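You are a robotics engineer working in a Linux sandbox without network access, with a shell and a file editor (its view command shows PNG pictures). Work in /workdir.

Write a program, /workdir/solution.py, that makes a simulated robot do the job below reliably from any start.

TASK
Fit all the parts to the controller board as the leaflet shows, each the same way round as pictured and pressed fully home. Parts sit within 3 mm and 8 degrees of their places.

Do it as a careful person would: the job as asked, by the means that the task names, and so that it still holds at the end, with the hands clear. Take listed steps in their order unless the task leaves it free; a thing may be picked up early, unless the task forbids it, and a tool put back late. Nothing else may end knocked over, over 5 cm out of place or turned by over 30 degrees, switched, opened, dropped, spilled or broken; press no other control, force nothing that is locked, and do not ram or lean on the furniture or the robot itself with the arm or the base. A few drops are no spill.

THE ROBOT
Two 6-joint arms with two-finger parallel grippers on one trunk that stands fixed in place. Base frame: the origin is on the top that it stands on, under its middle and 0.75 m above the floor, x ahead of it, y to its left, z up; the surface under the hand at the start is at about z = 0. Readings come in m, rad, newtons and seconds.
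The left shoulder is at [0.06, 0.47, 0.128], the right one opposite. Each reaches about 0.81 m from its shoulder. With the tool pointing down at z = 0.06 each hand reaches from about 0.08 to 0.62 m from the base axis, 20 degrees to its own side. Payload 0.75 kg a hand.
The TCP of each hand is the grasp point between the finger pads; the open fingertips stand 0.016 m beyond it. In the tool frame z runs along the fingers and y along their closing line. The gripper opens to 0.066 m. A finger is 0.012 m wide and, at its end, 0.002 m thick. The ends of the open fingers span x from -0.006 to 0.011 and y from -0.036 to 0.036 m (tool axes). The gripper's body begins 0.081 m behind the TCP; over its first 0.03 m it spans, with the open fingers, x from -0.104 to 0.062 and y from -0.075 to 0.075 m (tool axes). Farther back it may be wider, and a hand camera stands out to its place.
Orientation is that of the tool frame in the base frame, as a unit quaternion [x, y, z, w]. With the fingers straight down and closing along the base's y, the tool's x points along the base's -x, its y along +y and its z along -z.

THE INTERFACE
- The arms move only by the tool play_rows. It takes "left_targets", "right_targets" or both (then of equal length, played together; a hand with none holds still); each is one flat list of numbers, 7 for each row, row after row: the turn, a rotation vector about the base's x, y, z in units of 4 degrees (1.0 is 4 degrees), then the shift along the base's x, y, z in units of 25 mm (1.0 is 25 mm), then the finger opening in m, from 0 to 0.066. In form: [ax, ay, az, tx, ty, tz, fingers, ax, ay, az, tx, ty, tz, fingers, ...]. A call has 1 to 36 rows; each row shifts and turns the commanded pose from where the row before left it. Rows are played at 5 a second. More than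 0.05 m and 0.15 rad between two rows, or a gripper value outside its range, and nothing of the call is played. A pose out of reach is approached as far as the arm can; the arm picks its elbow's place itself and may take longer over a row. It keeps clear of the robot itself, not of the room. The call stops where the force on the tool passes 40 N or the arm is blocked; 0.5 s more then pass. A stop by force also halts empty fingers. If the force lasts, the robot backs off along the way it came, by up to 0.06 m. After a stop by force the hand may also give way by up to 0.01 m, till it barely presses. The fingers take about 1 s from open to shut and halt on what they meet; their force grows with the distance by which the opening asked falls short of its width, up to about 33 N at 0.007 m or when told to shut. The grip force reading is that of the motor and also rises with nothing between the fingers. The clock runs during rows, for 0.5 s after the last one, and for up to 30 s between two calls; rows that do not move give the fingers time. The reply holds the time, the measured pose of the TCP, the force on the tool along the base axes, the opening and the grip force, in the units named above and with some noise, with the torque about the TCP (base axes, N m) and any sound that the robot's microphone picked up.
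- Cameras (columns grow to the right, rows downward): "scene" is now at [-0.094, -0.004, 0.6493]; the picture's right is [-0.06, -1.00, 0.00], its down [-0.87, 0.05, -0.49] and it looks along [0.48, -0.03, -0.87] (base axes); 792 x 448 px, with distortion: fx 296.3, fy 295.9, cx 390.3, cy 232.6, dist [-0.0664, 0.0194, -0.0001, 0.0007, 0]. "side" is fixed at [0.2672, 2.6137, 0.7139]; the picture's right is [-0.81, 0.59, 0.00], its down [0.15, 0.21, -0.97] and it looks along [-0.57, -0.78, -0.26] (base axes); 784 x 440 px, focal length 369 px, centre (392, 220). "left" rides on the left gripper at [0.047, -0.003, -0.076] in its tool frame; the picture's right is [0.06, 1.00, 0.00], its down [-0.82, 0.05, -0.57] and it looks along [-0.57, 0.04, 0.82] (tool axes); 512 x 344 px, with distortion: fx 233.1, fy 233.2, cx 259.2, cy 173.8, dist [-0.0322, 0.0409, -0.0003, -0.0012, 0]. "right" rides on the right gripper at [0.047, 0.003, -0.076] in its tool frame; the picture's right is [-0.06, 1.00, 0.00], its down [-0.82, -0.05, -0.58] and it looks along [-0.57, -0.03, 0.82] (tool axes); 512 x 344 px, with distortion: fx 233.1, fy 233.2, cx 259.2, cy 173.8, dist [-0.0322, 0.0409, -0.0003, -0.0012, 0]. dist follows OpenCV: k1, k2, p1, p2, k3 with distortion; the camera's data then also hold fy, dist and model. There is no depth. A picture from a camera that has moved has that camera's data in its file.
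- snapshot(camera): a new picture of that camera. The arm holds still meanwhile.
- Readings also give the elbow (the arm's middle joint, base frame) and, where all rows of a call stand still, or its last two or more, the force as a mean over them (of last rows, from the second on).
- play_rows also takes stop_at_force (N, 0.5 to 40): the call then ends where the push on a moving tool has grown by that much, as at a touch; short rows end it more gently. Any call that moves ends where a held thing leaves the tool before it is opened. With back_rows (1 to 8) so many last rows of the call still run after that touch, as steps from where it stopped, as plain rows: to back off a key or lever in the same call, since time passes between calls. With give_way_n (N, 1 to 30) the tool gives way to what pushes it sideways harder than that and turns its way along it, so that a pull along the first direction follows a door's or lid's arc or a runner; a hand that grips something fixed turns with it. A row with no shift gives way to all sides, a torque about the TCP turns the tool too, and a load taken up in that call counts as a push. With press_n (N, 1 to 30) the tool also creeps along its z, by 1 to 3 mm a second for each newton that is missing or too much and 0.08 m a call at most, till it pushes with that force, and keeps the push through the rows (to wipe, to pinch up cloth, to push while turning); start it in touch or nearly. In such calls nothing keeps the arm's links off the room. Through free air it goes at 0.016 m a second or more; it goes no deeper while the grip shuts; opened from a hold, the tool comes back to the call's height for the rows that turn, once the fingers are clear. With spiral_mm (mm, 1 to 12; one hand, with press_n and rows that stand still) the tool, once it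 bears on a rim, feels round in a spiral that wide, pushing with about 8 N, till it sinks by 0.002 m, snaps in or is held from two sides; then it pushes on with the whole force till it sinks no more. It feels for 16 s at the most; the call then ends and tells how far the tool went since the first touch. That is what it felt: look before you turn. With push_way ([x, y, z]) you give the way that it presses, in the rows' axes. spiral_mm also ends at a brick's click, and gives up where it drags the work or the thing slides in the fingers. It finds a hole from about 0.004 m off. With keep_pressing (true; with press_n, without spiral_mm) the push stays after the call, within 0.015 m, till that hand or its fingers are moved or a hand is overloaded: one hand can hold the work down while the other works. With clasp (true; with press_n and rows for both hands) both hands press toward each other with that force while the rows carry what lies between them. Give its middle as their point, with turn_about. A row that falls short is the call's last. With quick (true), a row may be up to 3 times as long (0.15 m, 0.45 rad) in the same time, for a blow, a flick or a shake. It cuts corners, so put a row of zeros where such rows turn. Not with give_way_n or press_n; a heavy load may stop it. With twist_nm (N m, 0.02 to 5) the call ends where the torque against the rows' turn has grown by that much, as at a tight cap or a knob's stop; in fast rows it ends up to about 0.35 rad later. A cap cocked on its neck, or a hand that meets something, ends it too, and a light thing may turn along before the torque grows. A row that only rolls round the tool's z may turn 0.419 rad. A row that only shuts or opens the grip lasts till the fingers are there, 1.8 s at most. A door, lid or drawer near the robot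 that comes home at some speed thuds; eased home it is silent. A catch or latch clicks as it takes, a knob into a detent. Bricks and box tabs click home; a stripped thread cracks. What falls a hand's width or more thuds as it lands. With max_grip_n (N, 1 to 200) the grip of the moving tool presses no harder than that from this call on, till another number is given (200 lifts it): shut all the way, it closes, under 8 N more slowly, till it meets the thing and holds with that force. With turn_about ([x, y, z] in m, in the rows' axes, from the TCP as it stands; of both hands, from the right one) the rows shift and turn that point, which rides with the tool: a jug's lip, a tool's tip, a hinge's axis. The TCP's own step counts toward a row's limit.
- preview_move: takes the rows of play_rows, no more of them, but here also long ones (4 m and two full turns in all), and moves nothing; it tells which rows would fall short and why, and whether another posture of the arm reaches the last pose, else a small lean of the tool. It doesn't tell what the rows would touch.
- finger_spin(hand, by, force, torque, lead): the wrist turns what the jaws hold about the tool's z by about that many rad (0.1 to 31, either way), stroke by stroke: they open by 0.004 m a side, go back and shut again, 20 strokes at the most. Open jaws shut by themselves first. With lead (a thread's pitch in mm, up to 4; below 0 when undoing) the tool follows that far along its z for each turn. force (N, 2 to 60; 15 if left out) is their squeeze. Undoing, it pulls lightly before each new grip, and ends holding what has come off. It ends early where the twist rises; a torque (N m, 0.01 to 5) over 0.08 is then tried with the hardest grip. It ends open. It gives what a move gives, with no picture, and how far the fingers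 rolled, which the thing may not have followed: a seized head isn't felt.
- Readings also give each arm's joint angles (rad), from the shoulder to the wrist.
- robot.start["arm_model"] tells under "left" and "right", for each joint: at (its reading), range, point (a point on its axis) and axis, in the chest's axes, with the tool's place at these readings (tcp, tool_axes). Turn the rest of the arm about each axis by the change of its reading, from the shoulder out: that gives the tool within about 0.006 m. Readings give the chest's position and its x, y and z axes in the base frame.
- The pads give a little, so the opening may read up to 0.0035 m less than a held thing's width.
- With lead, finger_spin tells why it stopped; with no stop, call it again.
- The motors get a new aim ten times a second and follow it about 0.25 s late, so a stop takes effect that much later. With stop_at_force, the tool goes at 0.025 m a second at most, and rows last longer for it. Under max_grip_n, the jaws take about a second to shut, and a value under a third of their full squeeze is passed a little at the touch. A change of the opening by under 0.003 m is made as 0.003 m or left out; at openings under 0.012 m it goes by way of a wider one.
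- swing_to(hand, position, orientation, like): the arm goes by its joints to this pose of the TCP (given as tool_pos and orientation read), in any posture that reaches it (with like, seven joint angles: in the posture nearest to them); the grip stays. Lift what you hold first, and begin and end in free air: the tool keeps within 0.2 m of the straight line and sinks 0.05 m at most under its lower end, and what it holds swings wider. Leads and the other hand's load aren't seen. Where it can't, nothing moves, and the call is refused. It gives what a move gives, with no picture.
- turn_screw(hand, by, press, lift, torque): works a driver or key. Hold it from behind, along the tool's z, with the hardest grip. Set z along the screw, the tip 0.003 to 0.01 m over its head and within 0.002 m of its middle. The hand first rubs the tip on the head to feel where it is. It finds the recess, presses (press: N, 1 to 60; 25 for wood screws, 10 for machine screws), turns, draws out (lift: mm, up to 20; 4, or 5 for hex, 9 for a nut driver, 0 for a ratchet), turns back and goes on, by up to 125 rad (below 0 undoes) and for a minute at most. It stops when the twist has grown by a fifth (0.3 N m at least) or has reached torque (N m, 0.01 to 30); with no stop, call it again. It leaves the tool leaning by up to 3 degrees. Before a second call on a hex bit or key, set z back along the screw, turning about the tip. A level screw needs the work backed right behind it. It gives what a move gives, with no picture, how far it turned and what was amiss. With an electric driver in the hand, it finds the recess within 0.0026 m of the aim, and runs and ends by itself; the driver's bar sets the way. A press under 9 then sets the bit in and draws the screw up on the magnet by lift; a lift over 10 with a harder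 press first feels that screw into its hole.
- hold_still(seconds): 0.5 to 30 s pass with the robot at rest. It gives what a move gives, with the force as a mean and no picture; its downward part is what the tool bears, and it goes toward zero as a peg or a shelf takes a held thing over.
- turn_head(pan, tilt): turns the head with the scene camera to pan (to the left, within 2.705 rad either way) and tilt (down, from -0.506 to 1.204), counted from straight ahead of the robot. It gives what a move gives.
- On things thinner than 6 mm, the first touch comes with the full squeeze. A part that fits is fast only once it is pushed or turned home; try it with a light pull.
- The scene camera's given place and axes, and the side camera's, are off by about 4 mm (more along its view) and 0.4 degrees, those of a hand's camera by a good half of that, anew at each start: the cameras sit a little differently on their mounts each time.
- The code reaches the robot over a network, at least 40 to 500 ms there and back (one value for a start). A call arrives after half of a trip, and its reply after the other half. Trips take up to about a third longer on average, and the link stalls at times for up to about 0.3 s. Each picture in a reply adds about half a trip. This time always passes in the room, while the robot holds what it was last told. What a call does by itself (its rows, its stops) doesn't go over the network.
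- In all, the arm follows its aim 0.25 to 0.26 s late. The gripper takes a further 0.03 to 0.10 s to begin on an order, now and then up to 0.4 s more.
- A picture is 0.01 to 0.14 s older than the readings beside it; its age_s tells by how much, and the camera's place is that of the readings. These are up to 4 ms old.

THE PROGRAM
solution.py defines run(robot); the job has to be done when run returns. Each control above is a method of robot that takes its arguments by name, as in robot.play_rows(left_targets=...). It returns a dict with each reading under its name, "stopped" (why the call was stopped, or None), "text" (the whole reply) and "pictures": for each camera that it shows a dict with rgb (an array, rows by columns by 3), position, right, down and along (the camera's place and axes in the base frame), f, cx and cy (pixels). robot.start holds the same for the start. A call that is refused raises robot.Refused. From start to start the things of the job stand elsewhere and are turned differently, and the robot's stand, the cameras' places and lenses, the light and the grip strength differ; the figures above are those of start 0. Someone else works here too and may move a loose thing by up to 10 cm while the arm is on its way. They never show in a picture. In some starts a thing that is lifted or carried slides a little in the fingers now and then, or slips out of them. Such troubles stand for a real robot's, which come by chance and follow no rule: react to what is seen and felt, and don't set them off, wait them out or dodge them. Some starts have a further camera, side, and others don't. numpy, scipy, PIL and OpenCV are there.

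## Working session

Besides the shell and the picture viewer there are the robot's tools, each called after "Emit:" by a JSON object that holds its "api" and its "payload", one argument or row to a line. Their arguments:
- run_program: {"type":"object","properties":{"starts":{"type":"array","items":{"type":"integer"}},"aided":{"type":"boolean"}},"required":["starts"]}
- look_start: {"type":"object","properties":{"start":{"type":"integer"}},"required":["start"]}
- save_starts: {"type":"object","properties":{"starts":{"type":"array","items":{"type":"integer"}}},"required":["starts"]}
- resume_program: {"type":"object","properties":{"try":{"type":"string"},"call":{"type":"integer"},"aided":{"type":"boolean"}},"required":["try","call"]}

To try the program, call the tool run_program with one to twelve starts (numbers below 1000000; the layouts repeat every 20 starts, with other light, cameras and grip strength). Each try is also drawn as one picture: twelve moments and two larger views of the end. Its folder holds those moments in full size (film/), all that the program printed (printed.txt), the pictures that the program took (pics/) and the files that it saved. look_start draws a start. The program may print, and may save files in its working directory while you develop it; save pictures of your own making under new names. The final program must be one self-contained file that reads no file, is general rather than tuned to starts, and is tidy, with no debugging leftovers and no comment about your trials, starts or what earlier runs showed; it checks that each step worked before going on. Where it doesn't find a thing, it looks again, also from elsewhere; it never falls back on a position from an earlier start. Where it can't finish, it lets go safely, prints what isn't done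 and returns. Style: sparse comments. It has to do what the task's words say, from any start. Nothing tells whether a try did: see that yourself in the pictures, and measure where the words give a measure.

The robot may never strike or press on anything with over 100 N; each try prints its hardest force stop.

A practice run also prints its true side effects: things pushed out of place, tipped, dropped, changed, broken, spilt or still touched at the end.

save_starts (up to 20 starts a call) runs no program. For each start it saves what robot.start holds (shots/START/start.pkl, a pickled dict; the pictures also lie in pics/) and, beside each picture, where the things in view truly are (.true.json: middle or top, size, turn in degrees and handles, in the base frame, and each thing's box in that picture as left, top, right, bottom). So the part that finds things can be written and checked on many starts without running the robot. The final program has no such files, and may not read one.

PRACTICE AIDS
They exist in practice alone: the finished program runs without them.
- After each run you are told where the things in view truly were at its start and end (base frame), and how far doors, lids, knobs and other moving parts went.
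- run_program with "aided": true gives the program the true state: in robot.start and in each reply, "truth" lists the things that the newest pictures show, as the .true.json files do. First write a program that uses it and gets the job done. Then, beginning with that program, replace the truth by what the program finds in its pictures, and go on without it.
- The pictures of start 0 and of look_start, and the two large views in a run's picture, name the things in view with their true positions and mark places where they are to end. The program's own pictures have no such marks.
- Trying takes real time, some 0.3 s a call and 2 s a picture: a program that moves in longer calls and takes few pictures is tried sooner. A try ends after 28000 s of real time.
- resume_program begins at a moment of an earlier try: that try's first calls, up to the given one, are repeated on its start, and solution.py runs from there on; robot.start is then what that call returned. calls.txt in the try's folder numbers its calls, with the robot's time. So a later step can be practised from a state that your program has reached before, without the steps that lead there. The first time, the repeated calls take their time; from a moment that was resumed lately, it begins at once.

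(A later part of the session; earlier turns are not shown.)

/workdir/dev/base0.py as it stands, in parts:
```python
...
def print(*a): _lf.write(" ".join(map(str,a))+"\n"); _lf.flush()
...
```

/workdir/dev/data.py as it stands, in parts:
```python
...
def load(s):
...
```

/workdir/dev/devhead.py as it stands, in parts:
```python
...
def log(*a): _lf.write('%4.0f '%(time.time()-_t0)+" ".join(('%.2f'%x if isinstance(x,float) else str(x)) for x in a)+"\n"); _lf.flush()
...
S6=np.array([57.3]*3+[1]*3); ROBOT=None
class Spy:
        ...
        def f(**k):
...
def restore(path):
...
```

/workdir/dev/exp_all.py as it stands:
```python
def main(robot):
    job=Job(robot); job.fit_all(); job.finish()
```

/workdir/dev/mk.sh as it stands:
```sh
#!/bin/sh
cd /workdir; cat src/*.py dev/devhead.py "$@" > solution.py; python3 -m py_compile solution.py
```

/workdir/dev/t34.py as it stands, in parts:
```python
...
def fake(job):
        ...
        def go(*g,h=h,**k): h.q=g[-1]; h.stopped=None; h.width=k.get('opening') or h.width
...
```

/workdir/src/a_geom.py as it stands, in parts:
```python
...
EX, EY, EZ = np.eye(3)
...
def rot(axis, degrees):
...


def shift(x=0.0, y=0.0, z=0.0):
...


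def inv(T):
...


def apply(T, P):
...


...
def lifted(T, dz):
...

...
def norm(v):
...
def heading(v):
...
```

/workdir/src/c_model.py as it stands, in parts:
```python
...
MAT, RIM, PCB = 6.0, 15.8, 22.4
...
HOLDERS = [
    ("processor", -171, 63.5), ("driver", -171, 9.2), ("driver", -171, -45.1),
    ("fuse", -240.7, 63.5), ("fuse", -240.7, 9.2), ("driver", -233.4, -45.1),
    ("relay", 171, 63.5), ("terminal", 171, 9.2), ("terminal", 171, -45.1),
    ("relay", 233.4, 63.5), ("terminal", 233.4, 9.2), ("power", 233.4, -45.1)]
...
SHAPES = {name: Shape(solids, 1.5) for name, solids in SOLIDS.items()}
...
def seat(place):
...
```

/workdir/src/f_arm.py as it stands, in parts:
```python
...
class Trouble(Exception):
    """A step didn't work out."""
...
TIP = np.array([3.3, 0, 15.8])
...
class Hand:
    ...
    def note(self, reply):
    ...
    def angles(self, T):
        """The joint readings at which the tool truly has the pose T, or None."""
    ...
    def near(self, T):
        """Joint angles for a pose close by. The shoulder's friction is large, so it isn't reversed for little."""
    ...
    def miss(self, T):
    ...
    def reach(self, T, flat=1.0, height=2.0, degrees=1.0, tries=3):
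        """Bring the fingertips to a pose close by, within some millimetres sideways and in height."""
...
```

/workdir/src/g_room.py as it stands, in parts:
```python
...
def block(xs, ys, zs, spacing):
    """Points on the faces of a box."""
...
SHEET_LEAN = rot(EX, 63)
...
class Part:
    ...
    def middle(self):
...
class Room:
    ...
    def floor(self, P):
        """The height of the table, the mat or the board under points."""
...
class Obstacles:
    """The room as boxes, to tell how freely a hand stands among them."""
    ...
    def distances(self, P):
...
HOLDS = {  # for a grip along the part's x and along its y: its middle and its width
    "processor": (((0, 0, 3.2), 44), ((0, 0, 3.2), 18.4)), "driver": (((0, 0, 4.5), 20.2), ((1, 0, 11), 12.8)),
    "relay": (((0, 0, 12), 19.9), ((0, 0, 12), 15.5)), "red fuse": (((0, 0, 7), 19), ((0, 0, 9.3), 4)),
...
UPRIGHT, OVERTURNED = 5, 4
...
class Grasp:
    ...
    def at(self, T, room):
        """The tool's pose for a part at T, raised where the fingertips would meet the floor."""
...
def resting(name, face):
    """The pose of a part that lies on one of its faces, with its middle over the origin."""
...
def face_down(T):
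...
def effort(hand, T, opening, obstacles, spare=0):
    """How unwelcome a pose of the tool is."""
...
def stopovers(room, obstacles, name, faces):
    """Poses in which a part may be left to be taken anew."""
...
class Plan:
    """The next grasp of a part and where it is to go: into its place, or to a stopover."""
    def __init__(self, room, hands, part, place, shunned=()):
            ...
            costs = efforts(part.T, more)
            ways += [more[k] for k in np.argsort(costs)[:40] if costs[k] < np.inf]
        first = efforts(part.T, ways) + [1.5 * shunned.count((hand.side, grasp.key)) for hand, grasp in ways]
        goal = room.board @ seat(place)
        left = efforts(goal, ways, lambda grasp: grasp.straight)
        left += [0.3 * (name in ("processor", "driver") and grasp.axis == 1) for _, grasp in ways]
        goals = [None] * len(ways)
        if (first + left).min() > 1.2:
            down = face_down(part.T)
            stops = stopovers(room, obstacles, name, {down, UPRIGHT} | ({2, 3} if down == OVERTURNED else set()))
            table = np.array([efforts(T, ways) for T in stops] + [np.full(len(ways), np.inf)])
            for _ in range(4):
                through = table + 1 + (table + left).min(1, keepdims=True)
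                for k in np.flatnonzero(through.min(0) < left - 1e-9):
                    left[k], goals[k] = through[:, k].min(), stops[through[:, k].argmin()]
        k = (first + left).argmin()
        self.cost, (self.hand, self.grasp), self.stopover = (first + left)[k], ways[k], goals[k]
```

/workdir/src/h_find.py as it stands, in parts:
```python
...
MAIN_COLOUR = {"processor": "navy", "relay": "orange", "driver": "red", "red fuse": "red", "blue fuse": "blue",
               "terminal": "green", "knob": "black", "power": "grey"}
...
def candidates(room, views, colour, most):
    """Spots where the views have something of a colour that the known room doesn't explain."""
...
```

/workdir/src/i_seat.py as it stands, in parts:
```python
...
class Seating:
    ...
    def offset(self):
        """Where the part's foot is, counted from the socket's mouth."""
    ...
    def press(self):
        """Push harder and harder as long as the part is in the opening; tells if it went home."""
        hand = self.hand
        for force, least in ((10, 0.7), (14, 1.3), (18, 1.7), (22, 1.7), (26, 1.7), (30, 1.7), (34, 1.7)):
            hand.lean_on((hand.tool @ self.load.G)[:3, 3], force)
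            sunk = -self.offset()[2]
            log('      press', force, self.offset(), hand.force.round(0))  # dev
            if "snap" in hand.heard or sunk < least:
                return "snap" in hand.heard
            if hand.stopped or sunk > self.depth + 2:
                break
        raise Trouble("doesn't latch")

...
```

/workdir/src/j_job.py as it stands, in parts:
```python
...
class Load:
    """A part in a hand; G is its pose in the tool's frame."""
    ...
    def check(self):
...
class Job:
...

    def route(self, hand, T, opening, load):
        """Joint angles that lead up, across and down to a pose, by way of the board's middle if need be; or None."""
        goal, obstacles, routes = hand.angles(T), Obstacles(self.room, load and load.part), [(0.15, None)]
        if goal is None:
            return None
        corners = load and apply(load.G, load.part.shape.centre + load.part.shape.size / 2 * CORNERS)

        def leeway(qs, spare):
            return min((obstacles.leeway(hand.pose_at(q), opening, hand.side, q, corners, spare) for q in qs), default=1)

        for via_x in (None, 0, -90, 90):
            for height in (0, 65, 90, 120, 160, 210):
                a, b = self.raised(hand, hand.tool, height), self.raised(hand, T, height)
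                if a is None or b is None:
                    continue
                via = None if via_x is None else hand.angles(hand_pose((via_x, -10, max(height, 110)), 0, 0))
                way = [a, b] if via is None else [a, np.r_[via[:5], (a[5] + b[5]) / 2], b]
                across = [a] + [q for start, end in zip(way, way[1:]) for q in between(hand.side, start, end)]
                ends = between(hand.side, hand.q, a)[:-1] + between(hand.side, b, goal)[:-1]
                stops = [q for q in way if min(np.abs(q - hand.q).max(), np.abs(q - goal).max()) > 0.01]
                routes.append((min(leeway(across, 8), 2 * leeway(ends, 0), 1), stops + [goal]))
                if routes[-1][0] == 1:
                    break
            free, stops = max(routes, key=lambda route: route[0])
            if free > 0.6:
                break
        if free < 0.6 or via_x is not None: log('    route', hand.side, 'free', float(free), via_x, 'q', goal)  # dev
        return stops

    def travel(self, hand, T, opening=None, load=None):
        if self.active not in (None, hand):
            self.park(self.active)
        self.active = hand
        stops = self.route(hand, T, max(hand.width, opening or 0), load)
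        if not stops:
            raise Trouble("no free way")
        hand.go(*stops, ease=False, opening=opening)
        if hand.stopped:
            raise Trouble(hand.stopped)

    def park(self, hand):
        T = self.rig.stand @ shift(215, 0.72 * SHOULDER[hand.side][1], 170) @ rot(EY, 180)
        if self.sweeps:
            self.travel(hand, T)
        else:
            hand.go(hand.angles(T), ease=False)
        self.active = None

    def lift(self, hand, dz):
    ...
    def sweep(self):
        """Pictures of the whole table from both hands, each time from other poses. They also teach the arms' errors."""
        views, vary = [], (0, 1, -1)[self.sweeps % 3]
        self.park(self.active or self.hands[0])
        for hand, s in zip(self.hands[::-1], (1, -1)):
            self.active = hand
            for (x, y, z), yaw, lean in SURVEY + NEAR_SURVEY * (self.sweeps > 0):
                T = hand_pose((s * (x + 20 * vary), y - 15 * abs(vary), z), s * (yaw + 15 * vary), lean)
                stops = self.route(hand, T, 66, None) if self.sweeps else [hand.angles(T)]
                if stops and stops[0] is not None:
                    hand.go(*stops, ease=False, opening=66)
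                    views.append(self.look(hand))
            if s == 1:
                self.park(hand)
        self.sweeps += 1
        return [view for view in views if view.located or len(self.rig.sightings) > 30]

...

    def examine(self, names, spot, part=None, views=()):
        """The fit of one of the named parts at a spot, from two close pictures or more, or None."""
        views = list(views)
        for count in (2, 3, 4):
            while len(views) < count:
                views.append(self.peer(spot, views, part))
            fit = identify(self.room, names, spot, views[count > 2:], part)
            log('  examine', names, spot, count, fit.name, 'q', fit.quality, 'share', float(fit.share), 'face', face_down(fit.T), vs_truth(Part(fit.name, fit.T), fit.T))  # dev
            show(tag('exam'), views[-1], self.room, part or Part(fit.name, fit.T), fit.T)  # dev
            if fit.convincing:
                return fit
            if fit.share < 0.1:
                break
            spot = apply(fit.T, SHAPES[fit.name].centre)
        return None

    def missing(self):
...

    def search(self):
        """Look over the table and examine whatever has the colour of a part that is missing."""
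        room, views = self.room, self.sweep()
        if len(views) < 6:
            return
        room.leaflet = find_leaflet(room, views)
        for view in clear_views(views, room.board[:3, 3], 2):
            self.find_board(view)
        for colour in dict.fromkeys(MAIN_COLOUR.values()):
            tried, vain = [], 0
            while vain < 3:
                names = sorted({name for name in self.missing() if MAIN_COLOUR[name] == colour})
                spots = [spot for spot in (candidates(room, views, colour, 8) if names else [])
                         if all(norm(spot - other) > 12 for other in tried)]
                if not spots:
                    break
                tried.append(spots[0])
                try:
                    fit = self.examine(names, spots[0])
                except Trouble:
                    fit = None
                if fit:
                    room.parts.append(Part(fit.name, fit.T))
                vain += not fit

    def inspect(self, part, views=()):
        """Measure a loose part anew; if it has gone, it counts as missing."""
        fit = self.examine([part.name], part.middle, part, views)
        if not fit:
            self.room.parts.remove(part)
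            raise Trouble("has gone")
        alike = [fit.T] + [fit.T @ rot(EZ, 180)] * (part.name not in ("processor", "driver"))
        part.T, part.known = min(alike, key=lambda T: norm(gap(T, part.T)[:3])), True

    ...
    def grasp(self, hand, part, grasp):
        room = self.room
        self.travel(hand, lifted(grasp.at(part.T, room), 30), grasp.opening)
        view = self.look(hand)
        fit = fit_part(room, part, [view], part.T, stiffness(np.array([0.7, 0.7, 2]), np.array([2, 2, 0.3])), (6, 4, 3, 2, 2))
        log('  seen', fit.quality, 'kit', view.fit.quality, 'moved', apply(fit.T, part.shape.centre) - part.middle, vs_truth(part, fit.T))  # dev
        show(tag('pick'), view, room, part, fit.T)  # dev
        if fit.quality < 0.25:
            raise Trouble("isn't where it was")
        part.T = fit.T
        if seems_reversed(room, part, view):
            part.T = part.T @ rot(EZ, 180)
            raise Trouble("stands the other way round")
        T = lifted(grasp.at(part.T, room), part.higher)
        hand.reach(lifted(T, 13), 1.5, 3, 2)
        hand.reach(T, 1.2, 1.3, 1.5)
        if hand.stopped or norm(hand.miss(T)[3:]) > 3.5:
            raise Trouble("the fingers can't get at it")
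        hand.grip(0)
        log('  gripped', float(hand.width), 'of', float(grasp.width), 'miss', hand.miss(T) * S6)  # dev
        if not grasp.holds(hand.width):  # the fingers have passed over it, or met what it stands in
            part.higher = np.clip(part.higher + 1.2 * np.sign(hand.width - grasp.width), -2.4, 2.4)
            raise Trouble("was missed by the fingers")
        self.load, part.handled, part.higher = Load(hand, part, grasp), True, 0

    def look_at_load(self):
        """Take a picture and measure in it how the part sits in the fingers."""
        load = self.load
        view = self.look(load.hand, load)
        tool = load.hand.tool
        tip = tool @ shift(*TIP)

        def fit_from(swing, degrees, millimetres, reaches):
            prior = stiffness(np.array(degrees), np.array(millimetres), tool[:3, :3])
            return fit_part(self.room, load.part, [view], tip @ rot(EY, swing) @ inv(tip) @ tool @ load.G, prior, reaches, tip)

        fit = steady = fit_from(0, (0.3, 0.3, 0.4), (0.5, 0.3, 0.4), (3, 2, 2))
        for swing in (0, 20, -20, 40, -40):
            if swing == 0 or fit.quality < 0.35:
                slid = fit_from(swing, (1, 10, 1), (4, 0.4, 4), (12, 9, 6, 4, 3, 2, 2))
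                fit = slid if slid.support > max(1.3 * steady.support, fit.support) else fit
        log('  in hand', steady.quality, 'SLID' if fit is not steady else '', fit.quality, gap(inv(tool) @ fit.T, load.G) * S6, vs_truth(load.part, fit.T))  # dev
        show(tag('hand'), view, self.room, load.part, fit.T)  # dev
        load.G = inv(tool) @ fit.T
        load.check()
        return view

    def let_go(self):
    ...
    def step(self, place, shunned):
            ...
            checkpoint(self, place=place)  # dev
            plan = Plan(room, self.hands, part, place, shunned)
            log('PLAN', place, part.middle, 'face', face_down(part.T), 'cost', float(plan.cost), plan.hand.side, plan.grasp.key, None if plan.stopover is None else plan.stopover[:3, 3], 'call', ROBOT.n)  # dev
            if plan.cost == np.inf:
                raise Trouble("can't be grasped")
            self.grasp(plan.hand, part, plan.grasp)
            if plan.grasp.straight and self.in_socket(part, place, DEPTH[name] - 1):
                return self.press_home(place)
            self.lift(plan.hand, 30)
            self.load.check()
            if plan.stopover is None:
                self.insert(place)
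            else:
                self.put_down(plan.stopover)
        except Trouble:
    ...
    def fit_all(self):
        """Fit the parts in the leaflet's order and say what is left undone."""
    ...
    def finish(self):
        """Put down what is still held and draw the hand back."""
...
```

```bash
cd /workdir && cp -r src dev/src_032 && python3 - <<'EOF'
def sub(f,a,b):
    s=open(f).read(); assert s.count(a)==1,(f,a,s.count(a)); open(f,'w').write(s.replace(a,b))
J='src/j_job.py'; G='src/g_room.py'; S='src/i_seat.py'
# routes
sub(J,'def route(self, hand, T, opening, load):','def route(self, hand, T, opening, load=None, least=0.15):')
sub(J,'load and load.part), [(0.15, None)]','load and load.part), [(least, None)]')
sub(J,'def travel(self, hand, T, opening=None, load=None):','def travel(self, hand, T, opening=None, load=None, least=0.15):')
sub(J,'max(hand.width, opening or 0), load)','max(hand.width, opening or 0), load, least)')
sub(J,'''        if self.sweeps:
            self.travel(hand, T)
''','''        if self.sweeps:
            self.travel(hand, T, least=0)
''')
sub(J,'self.route(hand, T, 66, None) if','self.route(hand, T, 66, least=0.5) if')
# search
sub(J,'''    def examine(self, names, spot, part=None, views=()):
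        """The fit of one of the named parts at a spot, from two close pictures or more, or None."""
        views = list(views)
''','''    def examine(self, names, spot, views, part=None):
        """The fit of one of the named parts at a spot, or None. Close pictures are added to views as needed."""
''')
sub(J,'''        for colour in dict.fromkeys(MAIN_COLOUR.values()):
            tried, vain = [], 0
            while vain < 3:
                names = sorted({name for name in self.missing() if MAIN_COLOUR[name] == colour})
                spots = [spot for spot in (candidates(room, views, colour, 8) if names else [])
                         if all(norm(spot - other) > 12 for other in tried)]
                if not spots:
                    break
                tried.append(spots[0])
                try:
                    fit = self.examine(names, spots[0])
                except Trouble:
                    fit = None
                if fit:
                    room.parts.append(Part(fit.name, fit.T))
                vain += not fit
''','''        for colour in dict.fromkeys(MAIN_COLOUR.values()):
            self.hunt(colour, views, 4)
''')
sub(J,'''    def search(self):
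        """Look over the table and examine whatever has the colour of a part that is missing."""
''','''    def hunt(self, colour, views, patience):
        """Examine whatever has a colour in the views, as long as a part of that colour is missing."""
        tried = []
        while patience:
            names = sorted({name for name in self.missing() if MAIN_COLOUR[name] == colour})
            spots = [spot for spot in (candidates(self.room, views, colour, 8) if names else [])
                     if all(norm(spot - other) > 12 for other in tried)]
            if not spots:
                break
            tried.append(spots[0])
            close = []
            try:
                fit = self.examine(names, spots[0], close)
            except Trouble:
                fit = None
            if fit:
                self.room.parts.append(Part(fit.name, fit.T))
            else:
                views, patience = views + close, patience - 1

    def search(self):
''')
sub(J,'''        """Measure a loose part anew; if it has gone, it counts as missing."""
        fit = self.examine([part.name], part.middle, part, views)
        if not fit:
            self.room.parts.remove(part)
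''','''        """Measure a loose part anew; if it has gone, look for it round about."""
        views = list(views)
        fit = self.examine([part.name], part.middle, views, part)
        if not fit:
            self.room.parts.remove(part)
            self.hunt(MAIN_COLOUR[part.name], views, 2)
''')
# grasp height, lifting
sub(J,'hand.reach(T, 1.2, 1.3, 1.5)','hand.reach(T, 1.2, 0.9 if part.name == "processor" else 1.3, 1.5, tries=4)')
sub(G,'"processor": (((0, 0, 3.2), 44)','"processor": (((0, 0, 2.9), 44)')
sub(J,'''    def look_at_load(self):''','''    def comes_free(self):
        """Try a gripped part with a light pull. If it is wedged in a holder, lever its outer end up and let go."""
        hand, part, T = self.load.hand, self.load.part, self.load.hand.tool
        outward = min((part.middle - (x, y, RIM) for _, x, y in HOLDERS), key=norm)
        if norm(outward) > 22:
            return True
        hand.go(hand.near(lifted(T, 8)))
        log('  pull', hand.miss(T)[3:], hand.force, outward)  # dev
        if hand.miss(T)[5] > 4:
            return True
        hand.go(hand.near(T))
        obstacles, way = Obstacles(self.room, part), np.sign(T[:3, 0] @ np.cross(outward, EZ))
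        for angle in (12, 24, 36):
            tilted = T @ shift(*TIP) @ rot(EX, way * angle) @ shift(*-TIP)
            if hand.stopped or obstacles.leeway(lifted(tilted, 6), hand.width, hand.side, hand.q) < 0.6:
                break
            hand.go(hand.near(tilted))
            log('  lever', angle, hand.miss(T) * S6, hand.force, float(hand.width))  # dev
        part.known = False
        self.let_go()
        return False

    def look_at_load(self):''')
sub(J,'''            self.lift(plan.hand, 30)
            self.load.check()
''','''            if not self.comes_free():
                return
            self.lift(plan.hand, 30)
            self.load.check()
''')
# plan
sub(G,'''            down = face_down(part.T)
            stops = stopovers(room, obstacles, name, {down, UPRIGHT} | ({2, 3} if down == OVERTURNED else set()))
''','''            faces = {face_down(part.T), UPRIGHT} | ({2, 3, OVERTURNED} if part.T[2, 2] < -0.3 else set())
            stops = stopovers(room, obstacles, name, faces)
''')
# press
sub(S,'''            sunk = -self.offset()[2]
''','''            sunk, aside = -self.offset()[2], norm(self.offset()[:2])
''')
sub(S,'if hand.stopped or sunk > self.depth + 2:','if hand.stopped or sunk > self.depth + 2 or aside > 2:')
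EOF
cat > dev/exp_t.py <<'EOF'
def main(robot):
    job,d=restore('032_start35/ck_121')
    for h in job.hands: h.note(robot.start)
    global PLACES
    keep=job.missing; allp=list(PLACES)
    job.missing=lambda:(lambda n:[n.remove(p.name) for p in job.room.parts] and n)([p[0] for p in allp])
    PLACES=PLACES[:2]
    job.fit_all(); job.finish()
EOF
dev/mk.sh dev/exp_t.py; cat dev/layouts.py | head -40
```

```text
import json,glob,numpy as np
SH={'processor module':'P','driver module':'D','plug-in relay':'R','blade fuse':'F','terminal plug':'T','power plug':'W','speed knob':'K'}
for s in range(20):
    t=json.load(open(f'/workdir/shots/{s}/pics/000_scene.true.json'))
    if not isinstance(t,list): t=t['things']
    kit=[x for x in t if x['name']=='controller kit board'][0]
    o=[]
    for x in t:
        if x['name'] not in SH: continue
        X=-(x['centre'][1]-kit['centre'][1])*1000; Y=(x['centre'][0]-kit['centre'][0])*1000
        o.append('%s(%d,%d,z%d,t%d)'%(SH[x['name']],X,Y,x['centre'][2]*1000,x['tilt']))
    print(s,kit['centre'][1],' '.join(o))
```

Emit:
{"api": "resume_program", "payload": {
  "try": "032_start35",
  "call": 121,
  "aided": true
}}

```text
start 35: the program ran to its end; ended at 501 s after 82 calls; force stops 0; side effects: none; picture: runs/038_start35/film.png
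truly, at the start (base frame, m): processor module middle [0.331, 0.202, 0.014], turned 2.0 degrees; driver module middle [0.277, 0.11, 0.023], turned 92.0 degrees; driver module middle [0.404, 0.157, 0.014], turned -37.0 degrees; driver module middle [0.379, 0.251, 0.008], turned -154.0 degrees; plug-in relay middle [0.323, -0.394, 0.008], turned 32.0 degrees; plug-in relay middle [0.338, -0.203, 0.014], turned -96.0 degrees; blade fuse middle [0.382, 0.056, 0.008], turned 163.0 degrees; blade fuse middle [0.3, 0.051, 0.008], turned 147.0 degrees; terminal plug middle [0.409, -0.239, 0.013], turned 177.0 degrees; terminal plug middle [0.273, -0.4, 0.007], turned 65.0 degrees; terminal plug middle [0.417, -0.314, 0.013], turned 14.0 degrees; power plug middle [0.37, -0.368, 0.006], turned -167.0 degrees; controller board middle [0.325, -0.07, 0.023], turned -90.0 degrees; controller kit board middle [0.325, -0.07, 0.008], turned -90.0 degrees; controller leaflet middle [0.595, 0.048, 0.133], turned -90.0 degrees; test lead middle [0.288, 0.437, 0.009]
truly, at the end (base frame, m): processor module middle [0.324, -0.014, 0.032], turned -90.0 degrees; driver module middle [0.368, -0.007, 0.036], turned -90.0 degrees; driver module middle [0.405, 0.158, 0.014], turned -37.0 degrees; driver module middle [0.379, 0.251, 0.008], turned -154.0 degrees; plug-in relay middle [0.323, -0.394, 0.008], turned 32.0 degrees; blade fuse middle [0.383, 0.056, 0.008], turned 163.0 degrees; terminal plug middle [0.409, -0.238, 0.013], turned 177.0 degrees; terminal plug middle [0.273, -0.4, 0.007], turned 65.0 degrees; terminal plug middle [0.417, -0.313, 0.013], turned 14.0 degrees; power plug middle [0.37, -0.368, 0.006], turned 166.0 degrees; test lead middle [0.204, 0.437, 0.009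]; test lead middle [0.288, 0.437, 0.009]; test lead middle [0.372, 0.437, 0.009]; test lead middle [0.456, 0.437, 0.009]; lead board middle [0.456, 0.468, 0.003], turned 0.0 degrees; controller board middle [0.325, -0.069, 0.023], turned -90.0 degrees
truly, parts that move: brown mailer left inner wall turns from 90 (shut) to 0 (open) degrees: 0 at the start, 0 to 0 on the way, 0 at the end
processor at (-55, 0): fitted
driver at (-62, 43.1): fitted
```

```bash
cd /workdir && cat runs/038_start35/log.txt | cut -c1-200
```

```text
   0 PLAN ('driver', -62, 43.1) [-181.   -47.3   22.5] face 5 cost 0.17 left (0, 1, 0, 10, 0) None call 121
   9   seen 0.64 kit 0.62 moved [-0.  -0.4  0.3] | err [-1.  -0.6  0.8] yaw -178/-178 tilt 2/4
   9   ways 147.91 63.68
  19   gripped 19.10 of 20.20 miss [-0.5  0.1 -0.1 -0.2 -0.6 -0.1]
  23   pull [ 0.4 -1.2  1.7] [  1.6   0.5 -16.2] [-10.   -2.6   7. ]
  30   lever 12 [-0.4 11.6 -0.2 -0.1  0.7  1.1] [-8.8 -4.9 -7.3] 19.10
  33   lever 24 [-0.8 23.6  0.1  0.2  0.8  2.3] [-12.6  -5.5  -2.6] 21.00
  37   lever 36 [-1.1 35.8  0.5  1.1  0.9  4.9] [-13.   -7.9   3.3] 22.90
  63   examine ['driver'] [-181.   -47.7   22.8] 2 driver q 0.51 share 0.59 face 5 | err [-0.7 -0.4  0.6] yaw -179/-177 tilt 8/10
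  63 PLAN ('driver', -62, 43.1) [-179.7  -47.5   23.6] face 5 cost 0.19 left (0, 1, 0, 10, 0) None call 140
  78   seen 0.64 kit 0.63 moved [ 0.  -0.   0.3] | err [-0.7 -0.4  0.9] yaw -178/-177 tilt 8/10
  78   ways 146.75 97.10
  86   gripped 19.30 of 20.20 miss [ 0.   0.2  0.1 -0.4 -0.7  0.2]
  90   pull [-0.1 -0.9  0.1] [  3.2   1.7 -16.2] [-8.7 -2.4  8.1]
  96   lever 12 [-0.5 11.7 -0.2 -0.2  1.4  1.5] [-14.   -7.5  -4.7] 19.30
  99   lever 24 [-0.4 23.5  0.4  0.3  2.2  3.3] [-15.5  -5.3   0.6] 21.40
 102   lever 36 [-0.3 35.5  1.3  1.5  2.1  5.2] [-13.5  -4.1   6.9] 22.70
 128   examine ['driver'] [-179.7  -47.5   23.9] 2 driver q 0.49 share 0.59 face 5 | err [ 0.3 -2.1 -0.3] yaw -178/-178 tilt 16/17
 128 PLAN ('driver', -62, 43.1) [-178.7  -47.2   24.7] face 5 cost 0.50 left (1, -1, 0, 10, 0) None call 158
 140   seen 0.39 kit 0.55 moved [0.2 0.2 0.3] | err [ 0.5 -2.  -0. ] yaw -179/-178 tilt 17/17
 140   ways 94.18 92.95
 152   gripped 12.00 of 12.80 miss [-0.   0.6  0.4 -0.8  0.2  0.3]
 156   pull [-0.1 -0.2  0.2] [ -1.2  -1.1 -15.9] [-7.5 -2.   9.2]
 162   lever 12 [-11.2  -0.5   3.8   0.3  -0.3   1.3] [-10.7  -7.3  -9.2] 12.80
 166   lever 24 [-22.7  -0.6   7.2   0.3   1.2   3. ] [-8.7 -7.3 -1.1] 13.70
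 169   lever 36 [-34.   -2.6  10.8  -0.9   6.9   5.7] [-6.5 -3.7  5.4] 13.00
 197   examine ['driver'] [-178.5  -47.1   25. ] 2 driver q 0.45 share 0.58 face 5 | err [-0.2 -1.  -0.4] yaw -175/-174 tilt 24/25
 197 PLAN ('driver', -62, 43.1) [-175.2  -46.1   25.6] face 5 cost 0.54 left (1, -1, 0, 10, 0) None call 178
 208   seen 0.31 kit 0.53 moved [0.4 0.1 0.1] | err [ 0.2 -0.9 -0.2] yaw -176/-174 tilt 24/25
 208   ways 82.77 79.49
 219   gripped 12.00 of 12.80 miss [-0.4  1.   0.3 -2.6 -0.1 -2. ]
 223   pull [ 3.6 -0.7  6.1] [ 2.7  1.3 -6. ] [-3.8 -0.9 10. ]
 244   in hand 0.32  0.32 [-0.1  0.   0.1  0.6  0.  -0. ] | err [ 0.2  0.2 -0.9] yaw -0/0 tilt 0/2
 252     peck [0.  2.4] -> [-1.   2.8  0.5] F 3
 259     peck [0.  2.4] -> [ 0.6  0.3 -1.1] F 9
 261     touch 0.28 was [ 0.7  0.3 -1.2] now [1.2 0.3 0. ] | err [ 1.1 -0.3  0.3] yaw -0/0 tilt 0/2 board [-0.  -0.   0.1]
 269     peck [0. 0.] -> [-1.1  0.2  0.5] F 7
 276     peck [0. 0.] -> [-0.4  0.2 -0.7] F 7
 279       press 10 [-0.4  0.1 -2.3] [ 3.  2. 14.]
 282       call 198 play_rows  heard: snap
 282       press 14 [-0.4  0.1 -5.7] [ 4.  3. 17.]
 291   DONE driver True 0.56 [-0.3 -0.6 -0.1  0.1  0.1  0.9] | err [ 1.  -0.7  0.3] yaw 0/0 tilt 0/1
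 297 END calls 203 t 501.10 cpu 38.36 threads 1 2 vm
```

```bash
cd /workdir && python3 dev/layouts.py | cut -c1-260; python3 - <<'EOF'
import json,numpy as np
for s in range(20):
    t=json.load(open(f'/workdir/shots/{s}/pics/000_scene.true.json'))
    if not isinstance(t,list): t=t['things']
    kit=[x for x in t if x['name']=='controller kit board'][0]
    L=[x for x in t if 'leaflet' in x['name']]
    print(s,kit['centre'],kit['yaw'],[(round(-(x['centre'][1]-kit['centre'][1])*1000),round((x['centre'][0]-kit['centre'][0])*1000),x['yaw']) for x in L],end=' | ')
EOF
```

```text
0 -0.07 P(-321,-49,z8,t180) D(134,66,z14,t95) D(-305,38,z12,t180) D(-228,125,z12,t180) R(123,6,z14,t90) R(258,74,z14,t90) F(-242,-13,z8,t90) F(-146,-9,z8,t90) T(320,18,z7,t90) T(304,73,z7,t90) T(198,-9,z13,t90) W(198,66,z12,t90) K(146,-100,z14,t0)
1 -0.07 P(-236,81,z14,t0) D(-194,-4,z14,t95) D(150,23,z14,t95) D(-262,21,z14,t95) R(-5,94,z14,t90) R(283,-42,z14,t90) F(-302,26,z2,t90) F(-296,88,z5,t107) T(109,96,z13,t90) T(124,-45,z13,t90) T(316,-24,z7,t90) W(307,68,z6,t90) K(125,-104,z14,t0)
2 -0.07 P(-330,20,z8,t0) D(-140,100,z14,t95) D(-325,-48,z8,t95) D(-21,128,z12,t180) R(-138,10,z14,t90) R(142,-45,z14,t90) F(-308,-15,z2,t90) F(-276,80,z8,t90) T(261,-23,z13,t90) T(168,97,z13,t90) T(172,38,z13,t90) W(131,65,z12,t90) K(178,-81,z14,t0)
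3 0.03 P(-313,48,z8,t0) D(-134,19,z14,t95) D(-333,-11,z12,t180) D(-321,97,z10,t94) R(134,72,z14,t90) R(-72,93,z14,t90) F(-170,-21,z8,t90) F(-227,91,z8,t90) T(212,83,z13,t90) T(325,73,z7,t90) T(134,-11,z13,t90) W(278,90,z12,t90) K(-107,-102,z14,t0)
4 -0.07 P(-199,94,z14,t0) D(-211,46,z14,t95) D(-131,20,z14,t95) D(-341,-29,z12,t180) R(127,52,z14,t90) R(59,97,z14,t90) F(-122,-47,z8,t90) F(-283,-44,z8,t90) T(218,-27,z13,t90) T(308,86,z7,t90) T(206,32,z13,t90) W(262,8,z12,t90)
5 -0.07 P(133,-16,z14,t0) D(41,93,z14,t95) D(-129,9,z14,t95) D(-310,25,z12,t180) R(252,-22,z14,t90) R(192,-5,z14,t90) F(-319,53,z2,t90) F(-329,-27,z2,t90) T(305,71,z7,t90) T(262,22,z13,t90) T(164,92,z13,t90) W(327,17,z6,t90)
6 -0.07 P(-242,99,z14,t0) D(-186,-23,z14,t95) D(-311,71,z8,t95) D(-298,-42,z10,t75) R(275,-49,z14,t90) R(285,-4,z14,t90) F(-160,90,z8,t90) F(-176,35,z8,t90) T(263,54,z13,t90) T(303,69,z8,t95) T(161,90,z13,t90) W(234,88,z12,t90)
7 -0.07 P(-323,-30,z8,t180) D(-313,-74,z12,t180) D(142,-24,z14,t95) D(-199,-48,z14,t95) R(283,93,z14,t90) R(270,-15,z14,t90) F(-99,97,z8,t90) F(-206,57,z8,t90) T(43,93,z13,t90) T(186,83,z13,t90) T(316,-43,z7,t90) W(125,88,z12,t90)
8 -0.07 P(-328,64,z8,t0) D(-137,12,z14,t95) D(-108,94,z14,t95) D(-301,-14,z10,t83) R(201,64,z14,t90) R(283,69,z14,t90) F(-193,-12,z8,t90) F(-129,56,z8,t90) T(205,-21,z13,t90) T(322,-42,z7,t90) T(139,-14,z13,t90) W(264,-36,z12,t90) K(-59,-99,z14,t0)
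9 0.03 P(-265,1,z16,t8) D(-199,2,z14,t95) D(-325,21,z12,t180) D(-127,45,z14,t95) R(150,93,z14,t90) R(280,-8,z14,t90) F(-333,94,z2,t90) T(334,-14,z7,t90) T(325,83,z7,t90) T(-120,97,z13,t90) W(123,27,z12,t90)
10 -0.07 P(-133,-11,z14,t0) D(-320,61,z10,t94) D(-170,-45,z22,t0) D(-321,7,z12,t180) R(261,-53,z14,t90) R(200,18,z14,t90) F(-121,30,z8,t90) F(-220,49,z8,t90) T(269,28,z13,t90) T(137,60,z13,t90) T(213,-26,z13,t90) W(314,78,z6,t90)
11 -0.02 P(-136,98,z14,t0) D(-331,40,z12,t180) D(-40,98,z14,t95) R(212,95,z14,t90) R(131,-27,z14,t90) F(-263,4,z8,t90) F(-201,95,z8,t90) T(288,37,z13,t90) T(263,-44,z13,t90) T(192,-13,z13,t90) W(176,30,z12,t90)
12 0.03 P(-170,62,z18,t0) D(-359,-10,z12,t180) D(-275,44,z14,t95) D(-192,28,z14,t95) R(8,98,z14,t90) R(269,-54,z14,t90) F(-331,76,z2,t90) F(-127,94,z8,t90) T(-130,-42,z13,t90) T(281,1,z13,t90) T(324,-3,z7,t90) W(213,-55,z12,t90) K(23,-118,z8,t0)
13 -0.02 P(-156,98,z14,t0) D(-95,93,z14,t95) D(-126,20,z14,t95) D(-313,-59,z12,t180) R(256,65,z14,t90) R(96,101,z14,t90) F(-245,-22,z8,t90) F(-283,98,z8,t90) T(161,25,z13,t90) T(323,91,z7,t90) W(331,9,z6,t90)
14 0.03 P(-322,-41,z8,t180) D(-178,92,z14,t95) D(-281,49,z14,t95) D(-225,-15,z14,t95) R(261,19,z14,t90) R(152,97,z14,t90) F(-201,-33,z8,t90) F(-316,53,z2,t90) T(204,88,z13,t90) T(304,-24,z8,t95) T(313,43,z7,t90) W(132,-23,z12,t90)
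15 -0.07 P(-272,6,z14,t0) D(-180,-47,z23,t3) D(-227,79,z14,t95) D(-321,52,z8,t95) R(324,-2,z8,t90) R(133,13,z14,t90) F(-126,56,z8,t90) F(-121,-25,z8,t90) T(168,83,z13,t90) T(330,-50,z7,t90) W(297,44,z6,t90)
16 -0.02 P(-328,-70,z8,t180) D(-208,7,z14,t95) D(-313,56,z12,t180) D(-7,91,z14,t95) R(273,63,z14,t90) R(326,99,z8,t90) F(-139,95,z8,t90) F(-221,91,z8,t90) T(192,-11,z13,t90) T(305,-51,z7,t90) T(139,22,z13,t90) W(261,-9,z12,t90) K(173,-102,z14,t0)
17 0.03 P(-225,41,z16,t15) D(-285,-23,z14,t95) D(-316,33,z10,t120) D(-349,74,z12,t180) R(326,-8,z8,t90) F(-140,8,z8,t90) F(-53,86,z8,t90) T(149,-30,z13,t90) T(258,-35,z13,t90) W(300,40,z6,t90)
18 0.03 P(-264,53,z14,t0) D(-170,8,z22,t0) D(-350,81,z12,t180) D(-204,-4,z14,t95) R(127,27,z14,t90) R(209,86,z14,t90) F(-131,22,z8,t90) F(-147,91,z8,t90) T(12,89,z13,t90) T(286,72,z13,t90) T(277,-17,z13,t90) W(323,-30,z6,t90) K(168,-98,z14,t0)
19 -0.07 P(-315,65,z8,t0) D(-209,-6,z14,t95) D(-212,32,z14,t95) D(-210,89,z14,t95) R(-89,98,z14,t90) R(285,73,z14,t90) F(-330,-29,z2,t90) F(-159,98,z8,t90) T(313,-38,z7,t90) T(138,46,z13,t90) T(272,34,z13,t90) W(331,63,z6,t90) K(161,-121,z8,t90)
0 [0.325, -0.07, 0.008] -90.0 [(83, 254, -99.0)] | 1 [0.325, -0.07, 0.008] -90.0 [(97, 268, -94.0)] | 2 [0.325, -0.07, 0.008] -90.0 [(-6, 231, -91.0)] | 3 [0.325, 0.03, 0.008] -90.0 [(65, 261, -88.0)] | 4 [0.325, -0.07, 0.008] -90.0 [(89, 284, -87.0)] | 5 [0.325, -0.07, 0.008] -90.0 [(-4, 292, -89.0)] | 6 [0.325, -0.07, 0.008] -90.0 [(67, 236, -93.0)] | 7 [0.325, -0.07, 0.008] -90.0 [(25, 287, -87.0)] | 8 [0.325, -0.07, 0.008] -90.0 [(1, 259, -101.0)] | 9 [0.325, 0.03, 0.008] -90.0 [(-71, 274, -86.0)] | 10 [0.325, -0.07, 0.008] -90.0 [(18, 265, -88.0)] | 11 [0.325, -0.02, 0.008] -90.0 [(-18, 283, -86.0)] | 12 [0.325, 0.03, 0.008] -90.0 [(-75, 252, -95.0)]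 | 13 [0.325, -0.02, 0.008] -90.0 [(-126, 245, -93.0)] | 14 [0.325, 0.03, 0.008] -90.0 [(49, 246, -90.0)] | 15 [0.325, -0.07, 0.008] -90.0 [(-118, 270, -90.0)] | 16 [0.325, -0.02, 0.008] -90.0 [(22, 262, -100.0)] | 17 [0.325, 0.03, 0.008] -90.0 [(-77, 231, -90.0)] | 18 [0.325, 0.03, 0.008] -90.0 [(-57, 256, -86.0)] | 19 [0.325, -0.07, 0.008] -90.0 [(98, 261, -94.0)] | 
```

```bash
cd /workdir && cat > dev/t44.py <<'EOF'
from t34 import *
import re
lib.log=lambda *a:None
cv2.setNumThreads(1)
SH={'processor module':'processor','driver module':'driver','plug-in relay':'relay','blade fuse':'fuse','terminal plug':'terminal','power plug':'power','speed knob':'knob'}
POS={}; LEAF=[]
for s in range(20):
    t=json.load(open(f'/workdir/shots/{s}/pics/000_scene.true.json'))
    if not isinstance(t,list): t=t['things']
    kit=[x for x in t if x['name']=='controller kit board'][0]
    for x in t:
        X=-(x['centre'][1]-kit['centre'][1])*1000; Y=(x['centre'][0]-kit['centre'][0])*1000
        if x['name'] in SH: POS.setdefault(SH[x['name']],[]).append((X,Y))
FACE=dict(processor=[5,5,5,4,4,2,3],driver=[2,3,3,3,4,4,0,1,5],relay=[2,3,3,3,0,1,4],fuse=[2,3],terminal=[2,3,3,3,0,1,4],power=[0,1,0,1,2,3,4],knob=[5,5,4,0])
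CK=[min(glob.glob(r+'/ck_*.pkl'),key=lambda s:int(s.split('_')[-1][:-4]))[14:-4] for r in sorted(glob.glob('/workdir/runs/03[12]_start*'))]
def make(seed):
    rng=np.random.default_rng(seed); job,d=restore(CK[seed%len(CK)]); fake(job); room=job.room; room.parts=[]
    room.leaflet=shift(rng.uniform(-130,100),rng.uniform(231,292))@rot(EZ,rng.uniform(-11,6))@shift(0,-96)@SHEET_LEAN
    for name,_,_ in PLACES:
        k=name.split()[-1]; sh=SHAPES[name]
        while True:
            xy=np.array(POS[k][rng.integers(len(POS[k]))])+rng.uniform(-18,18,2)
            if k=='knob': xy=np.array([rng.uniform(-180,180),rng.uniform(-125,-80)])
            T=shift(*xy,room.floor(np.r_[xy,0]))@rot(EZ,rng.uniform(0,360))@resting(name,rng.choice(FACE[k]))
            P=apply(T,block(*zip(sh.low,sh.high),3)); P[:,2]=np.maximum(P[:,2],6.5)
            if T[2,3]<20+12 and room.floor(np.r_[xy,0])<7 and Obstacles(room).distances(P)[2:].min()>0.3 and all(norm(p.middle[:2]-xy)>(30 if rng.random()>.1 else 20) for p in room.parts): break
        room.parts.append(Part(name,T))
    return job
def sim(seed,verbose=False):
    job=make(seed); room=job.room; steps=0
    for place in PLACES:
        for n in range(7):
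            loose=[p for p in room.parts if p.name==place[0] and not p.place]
            part=min(loose,key=lambda p:400*p.troubles-1000*p.handled+norm(p.middle[:2]-place[1:]))
            pl=Plan(room,job.hands,part,place); h=pl.hand; steps+=1
            info=(seed,place[0],part.middle.round(0),'face',face_down(part.T),'yaw %.0f'%heading(part.T[:3,0 if abs(part.T[2,0])<.7 else 1]),'cost %.1f'%pl.cost,h.side,pl.grasp.key)
            if verbose: print(*info)
            if pl.cost==np.inf: print('INF',*info,flush=True); part.troubles+=1; 
            if pl.cost==np.inf and len(loose)>part.troubles: continue
            if pl.cost==np.inf: room.parts.remove(part); break
            first=effort(h,pl.grasp.at(part.T,room),pl.grasp.opening,Obstacles(room,part))
            if first>1.6: print('tight %.1f'%first,*info,flush=True)
            goal=pl.stopover if pl.stopover is not None else seat(place)
            try:
                job.travel(h,lifted(pl.grasp.at(part.T,room),30),pl.grasp.opening); h.q=h.angles(pl.grasp.at(part.T,room)); h.width=pl.grasp.width; L=Load(h,part,pl.grasp); job.lift(h,30)
                job.travel(h,lifted(goal,25+5*(pl.stopover is None))@inv(L.G),load=L); h.q=h.angles(goal@inv(L.G)); h.width=pl.grasp.opening; part.T=goal; job.lift(h,38)
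            except Trouble as e: print('TROUBLE',e,*info,flush=True); part.T=goal
            part.handled=True
            if pl.stopover is None: part.place=place; break
        else: print('LOOP',*info,flush=True)
    print('done',seed,steps,'%.0f'%time.process_time(),flush=True)
if __name__=='__main__':
    for seed in range(int(sys.argv[1]),int(sys.argv[2])): sim(seed)
EOF
cd dev; export OMP_NUM_THREADS=1; (timeout 560 python3 t44.py 0 20 > t44a.out 2>&1 &) ; timeout 560 python3 t44.py 20 40 > t44b.out 2>&1; cat t44a.out t44b.out
```

```text
done 0 36 127
done 1 33 230
done 2 35 339
done 3 35 458
done 20 32 91
done 21 31 170
done 22 37 292
done 23 31 376
done 24 34 479
done 25 32 556
```

```bash
cd /workdir && python3 - <<'EOF'
def sub(f,a,b):
    s=open(f).read(); assert s.count(a)==1,(f,a,s.count(a)); open(f,'w').write(s.replace(a,b))
J='src/j_job.py'
sub(J,'def travel(self, hand, T, opening=None, load=None, least=0.15):','def travel(self, hand, T, opening=None, load=None):')
sub(J,'''max(hand.width, opening or 0), load, least)
        if not stops:
''','''max(hand.width, opening or 0), load)
        if not stops:
            if not load:
                self.park(hand)
''')
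sub(J,'''        if self.sweeps:
            self.travel(hand, T, least=0)
        else:
            hand.go(hand.angles(T), ease=False)
        self.active = None
''','''        stops = self.route(hand, T, hand.width, least=-np.inf) if self.sweeps else None
        hand.go(*stops or [hand.angles(T)], ease=False)
        if hand.stopped:
            raise Trouble(hand.stopped)
        self.active = None
''')
sub(J,'if hand.miss(T)[5] > 4:','if hand.miss(T)[5] > 3.5:')
EOF
cd dev; cat > t45.py <<'EOF'
from t34 import *
for ck in ('032_start37/ck_163','032_start37/ck_221'):
    job,d=restore(ck); fake(job); room=job.room; place=d['place']
    part=[p for p in room.parts if p.name=='driver' and face_down(p.T)==1][0]
    for n in range(6):
        t=time.time(); pl=Plan(room,job.hands,part,place); print(ck,face_down(part.T),part.middle,'%.2f'%pl.cost,pl.hand.side,pl.grasp.key,'%.1fs'%(time.time()-t))
        if pl.stopover is None: break
        part.T=pl.stopover
job,d=restore('032_start30/'+sorted([f.split('/')[-1][:-4] for f in glob.glob('/workdir/runs/032_start30/ck_*')],key=lambda s:int(s[3:]))[-1]); fake(job)
job.look=lambda h:type('V',(),dict(located=True))()
for k in range(3): print(len(job.sweep()))
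job.park(job.active)
EOF
OMP_NUM_THREADS=1 python3 t45.py; cd ..; dev/mk.sh dev/exp_all.py
```

```text
032_start37/ck_163 1 [-317.64   35.88    9.22] 3.66 left (1, -1, 160, 10, 0) 8.2s
032_start37/ck_163 4 [ -44.61 -152.     11.52] 2.54 left (0, -1, 138, 10, 0) 7.3s
032_start37/ck_163 2 [-139.61 -152.      7.35] 1.32 left (0, 1, 42, 10, 0) 4.0s
032_start37/ck_163 5 [-139.61 -152.     11.52] 0.05 left (0, 1, 0, 10, 0) 0.1s
032_start37/ck_221 1 [-317.86   35.59    9.75] 3.73 left (1, -1, 160, 10, 0) 8.2s
032_start37/ck_221 4 [ -44.69 -152.     11.52] 2.62 left (0, -1, 138, 10, 0) 7.2s
032_start37/ck_221 2 [-139.69 -152.      7.35] 1.40 left (0, 1, 42, 10, 0) 3.6s
032_start37/ck_221 5 [-139.69 -152.     11.52] 0.12 left (0, 1, 0, 10, 0) 0.1s
    route right free 0.120257568359375 90 q [ 0.71 -0.5   2.23  0.03  1.38  0.73]
    route right free 0.5 90 q [ 1.47  0.42  1.3  -0.    1.47 -0.32]
25
    route right free 0.5457290649414063 90 q [1.46 0.58 1.03 0.05 1.59 0.18]
    route right free 0.5457229614257812 90 q [ 0.71 -0.5   2.23  0.03  1.38  0.73]
26
26
```

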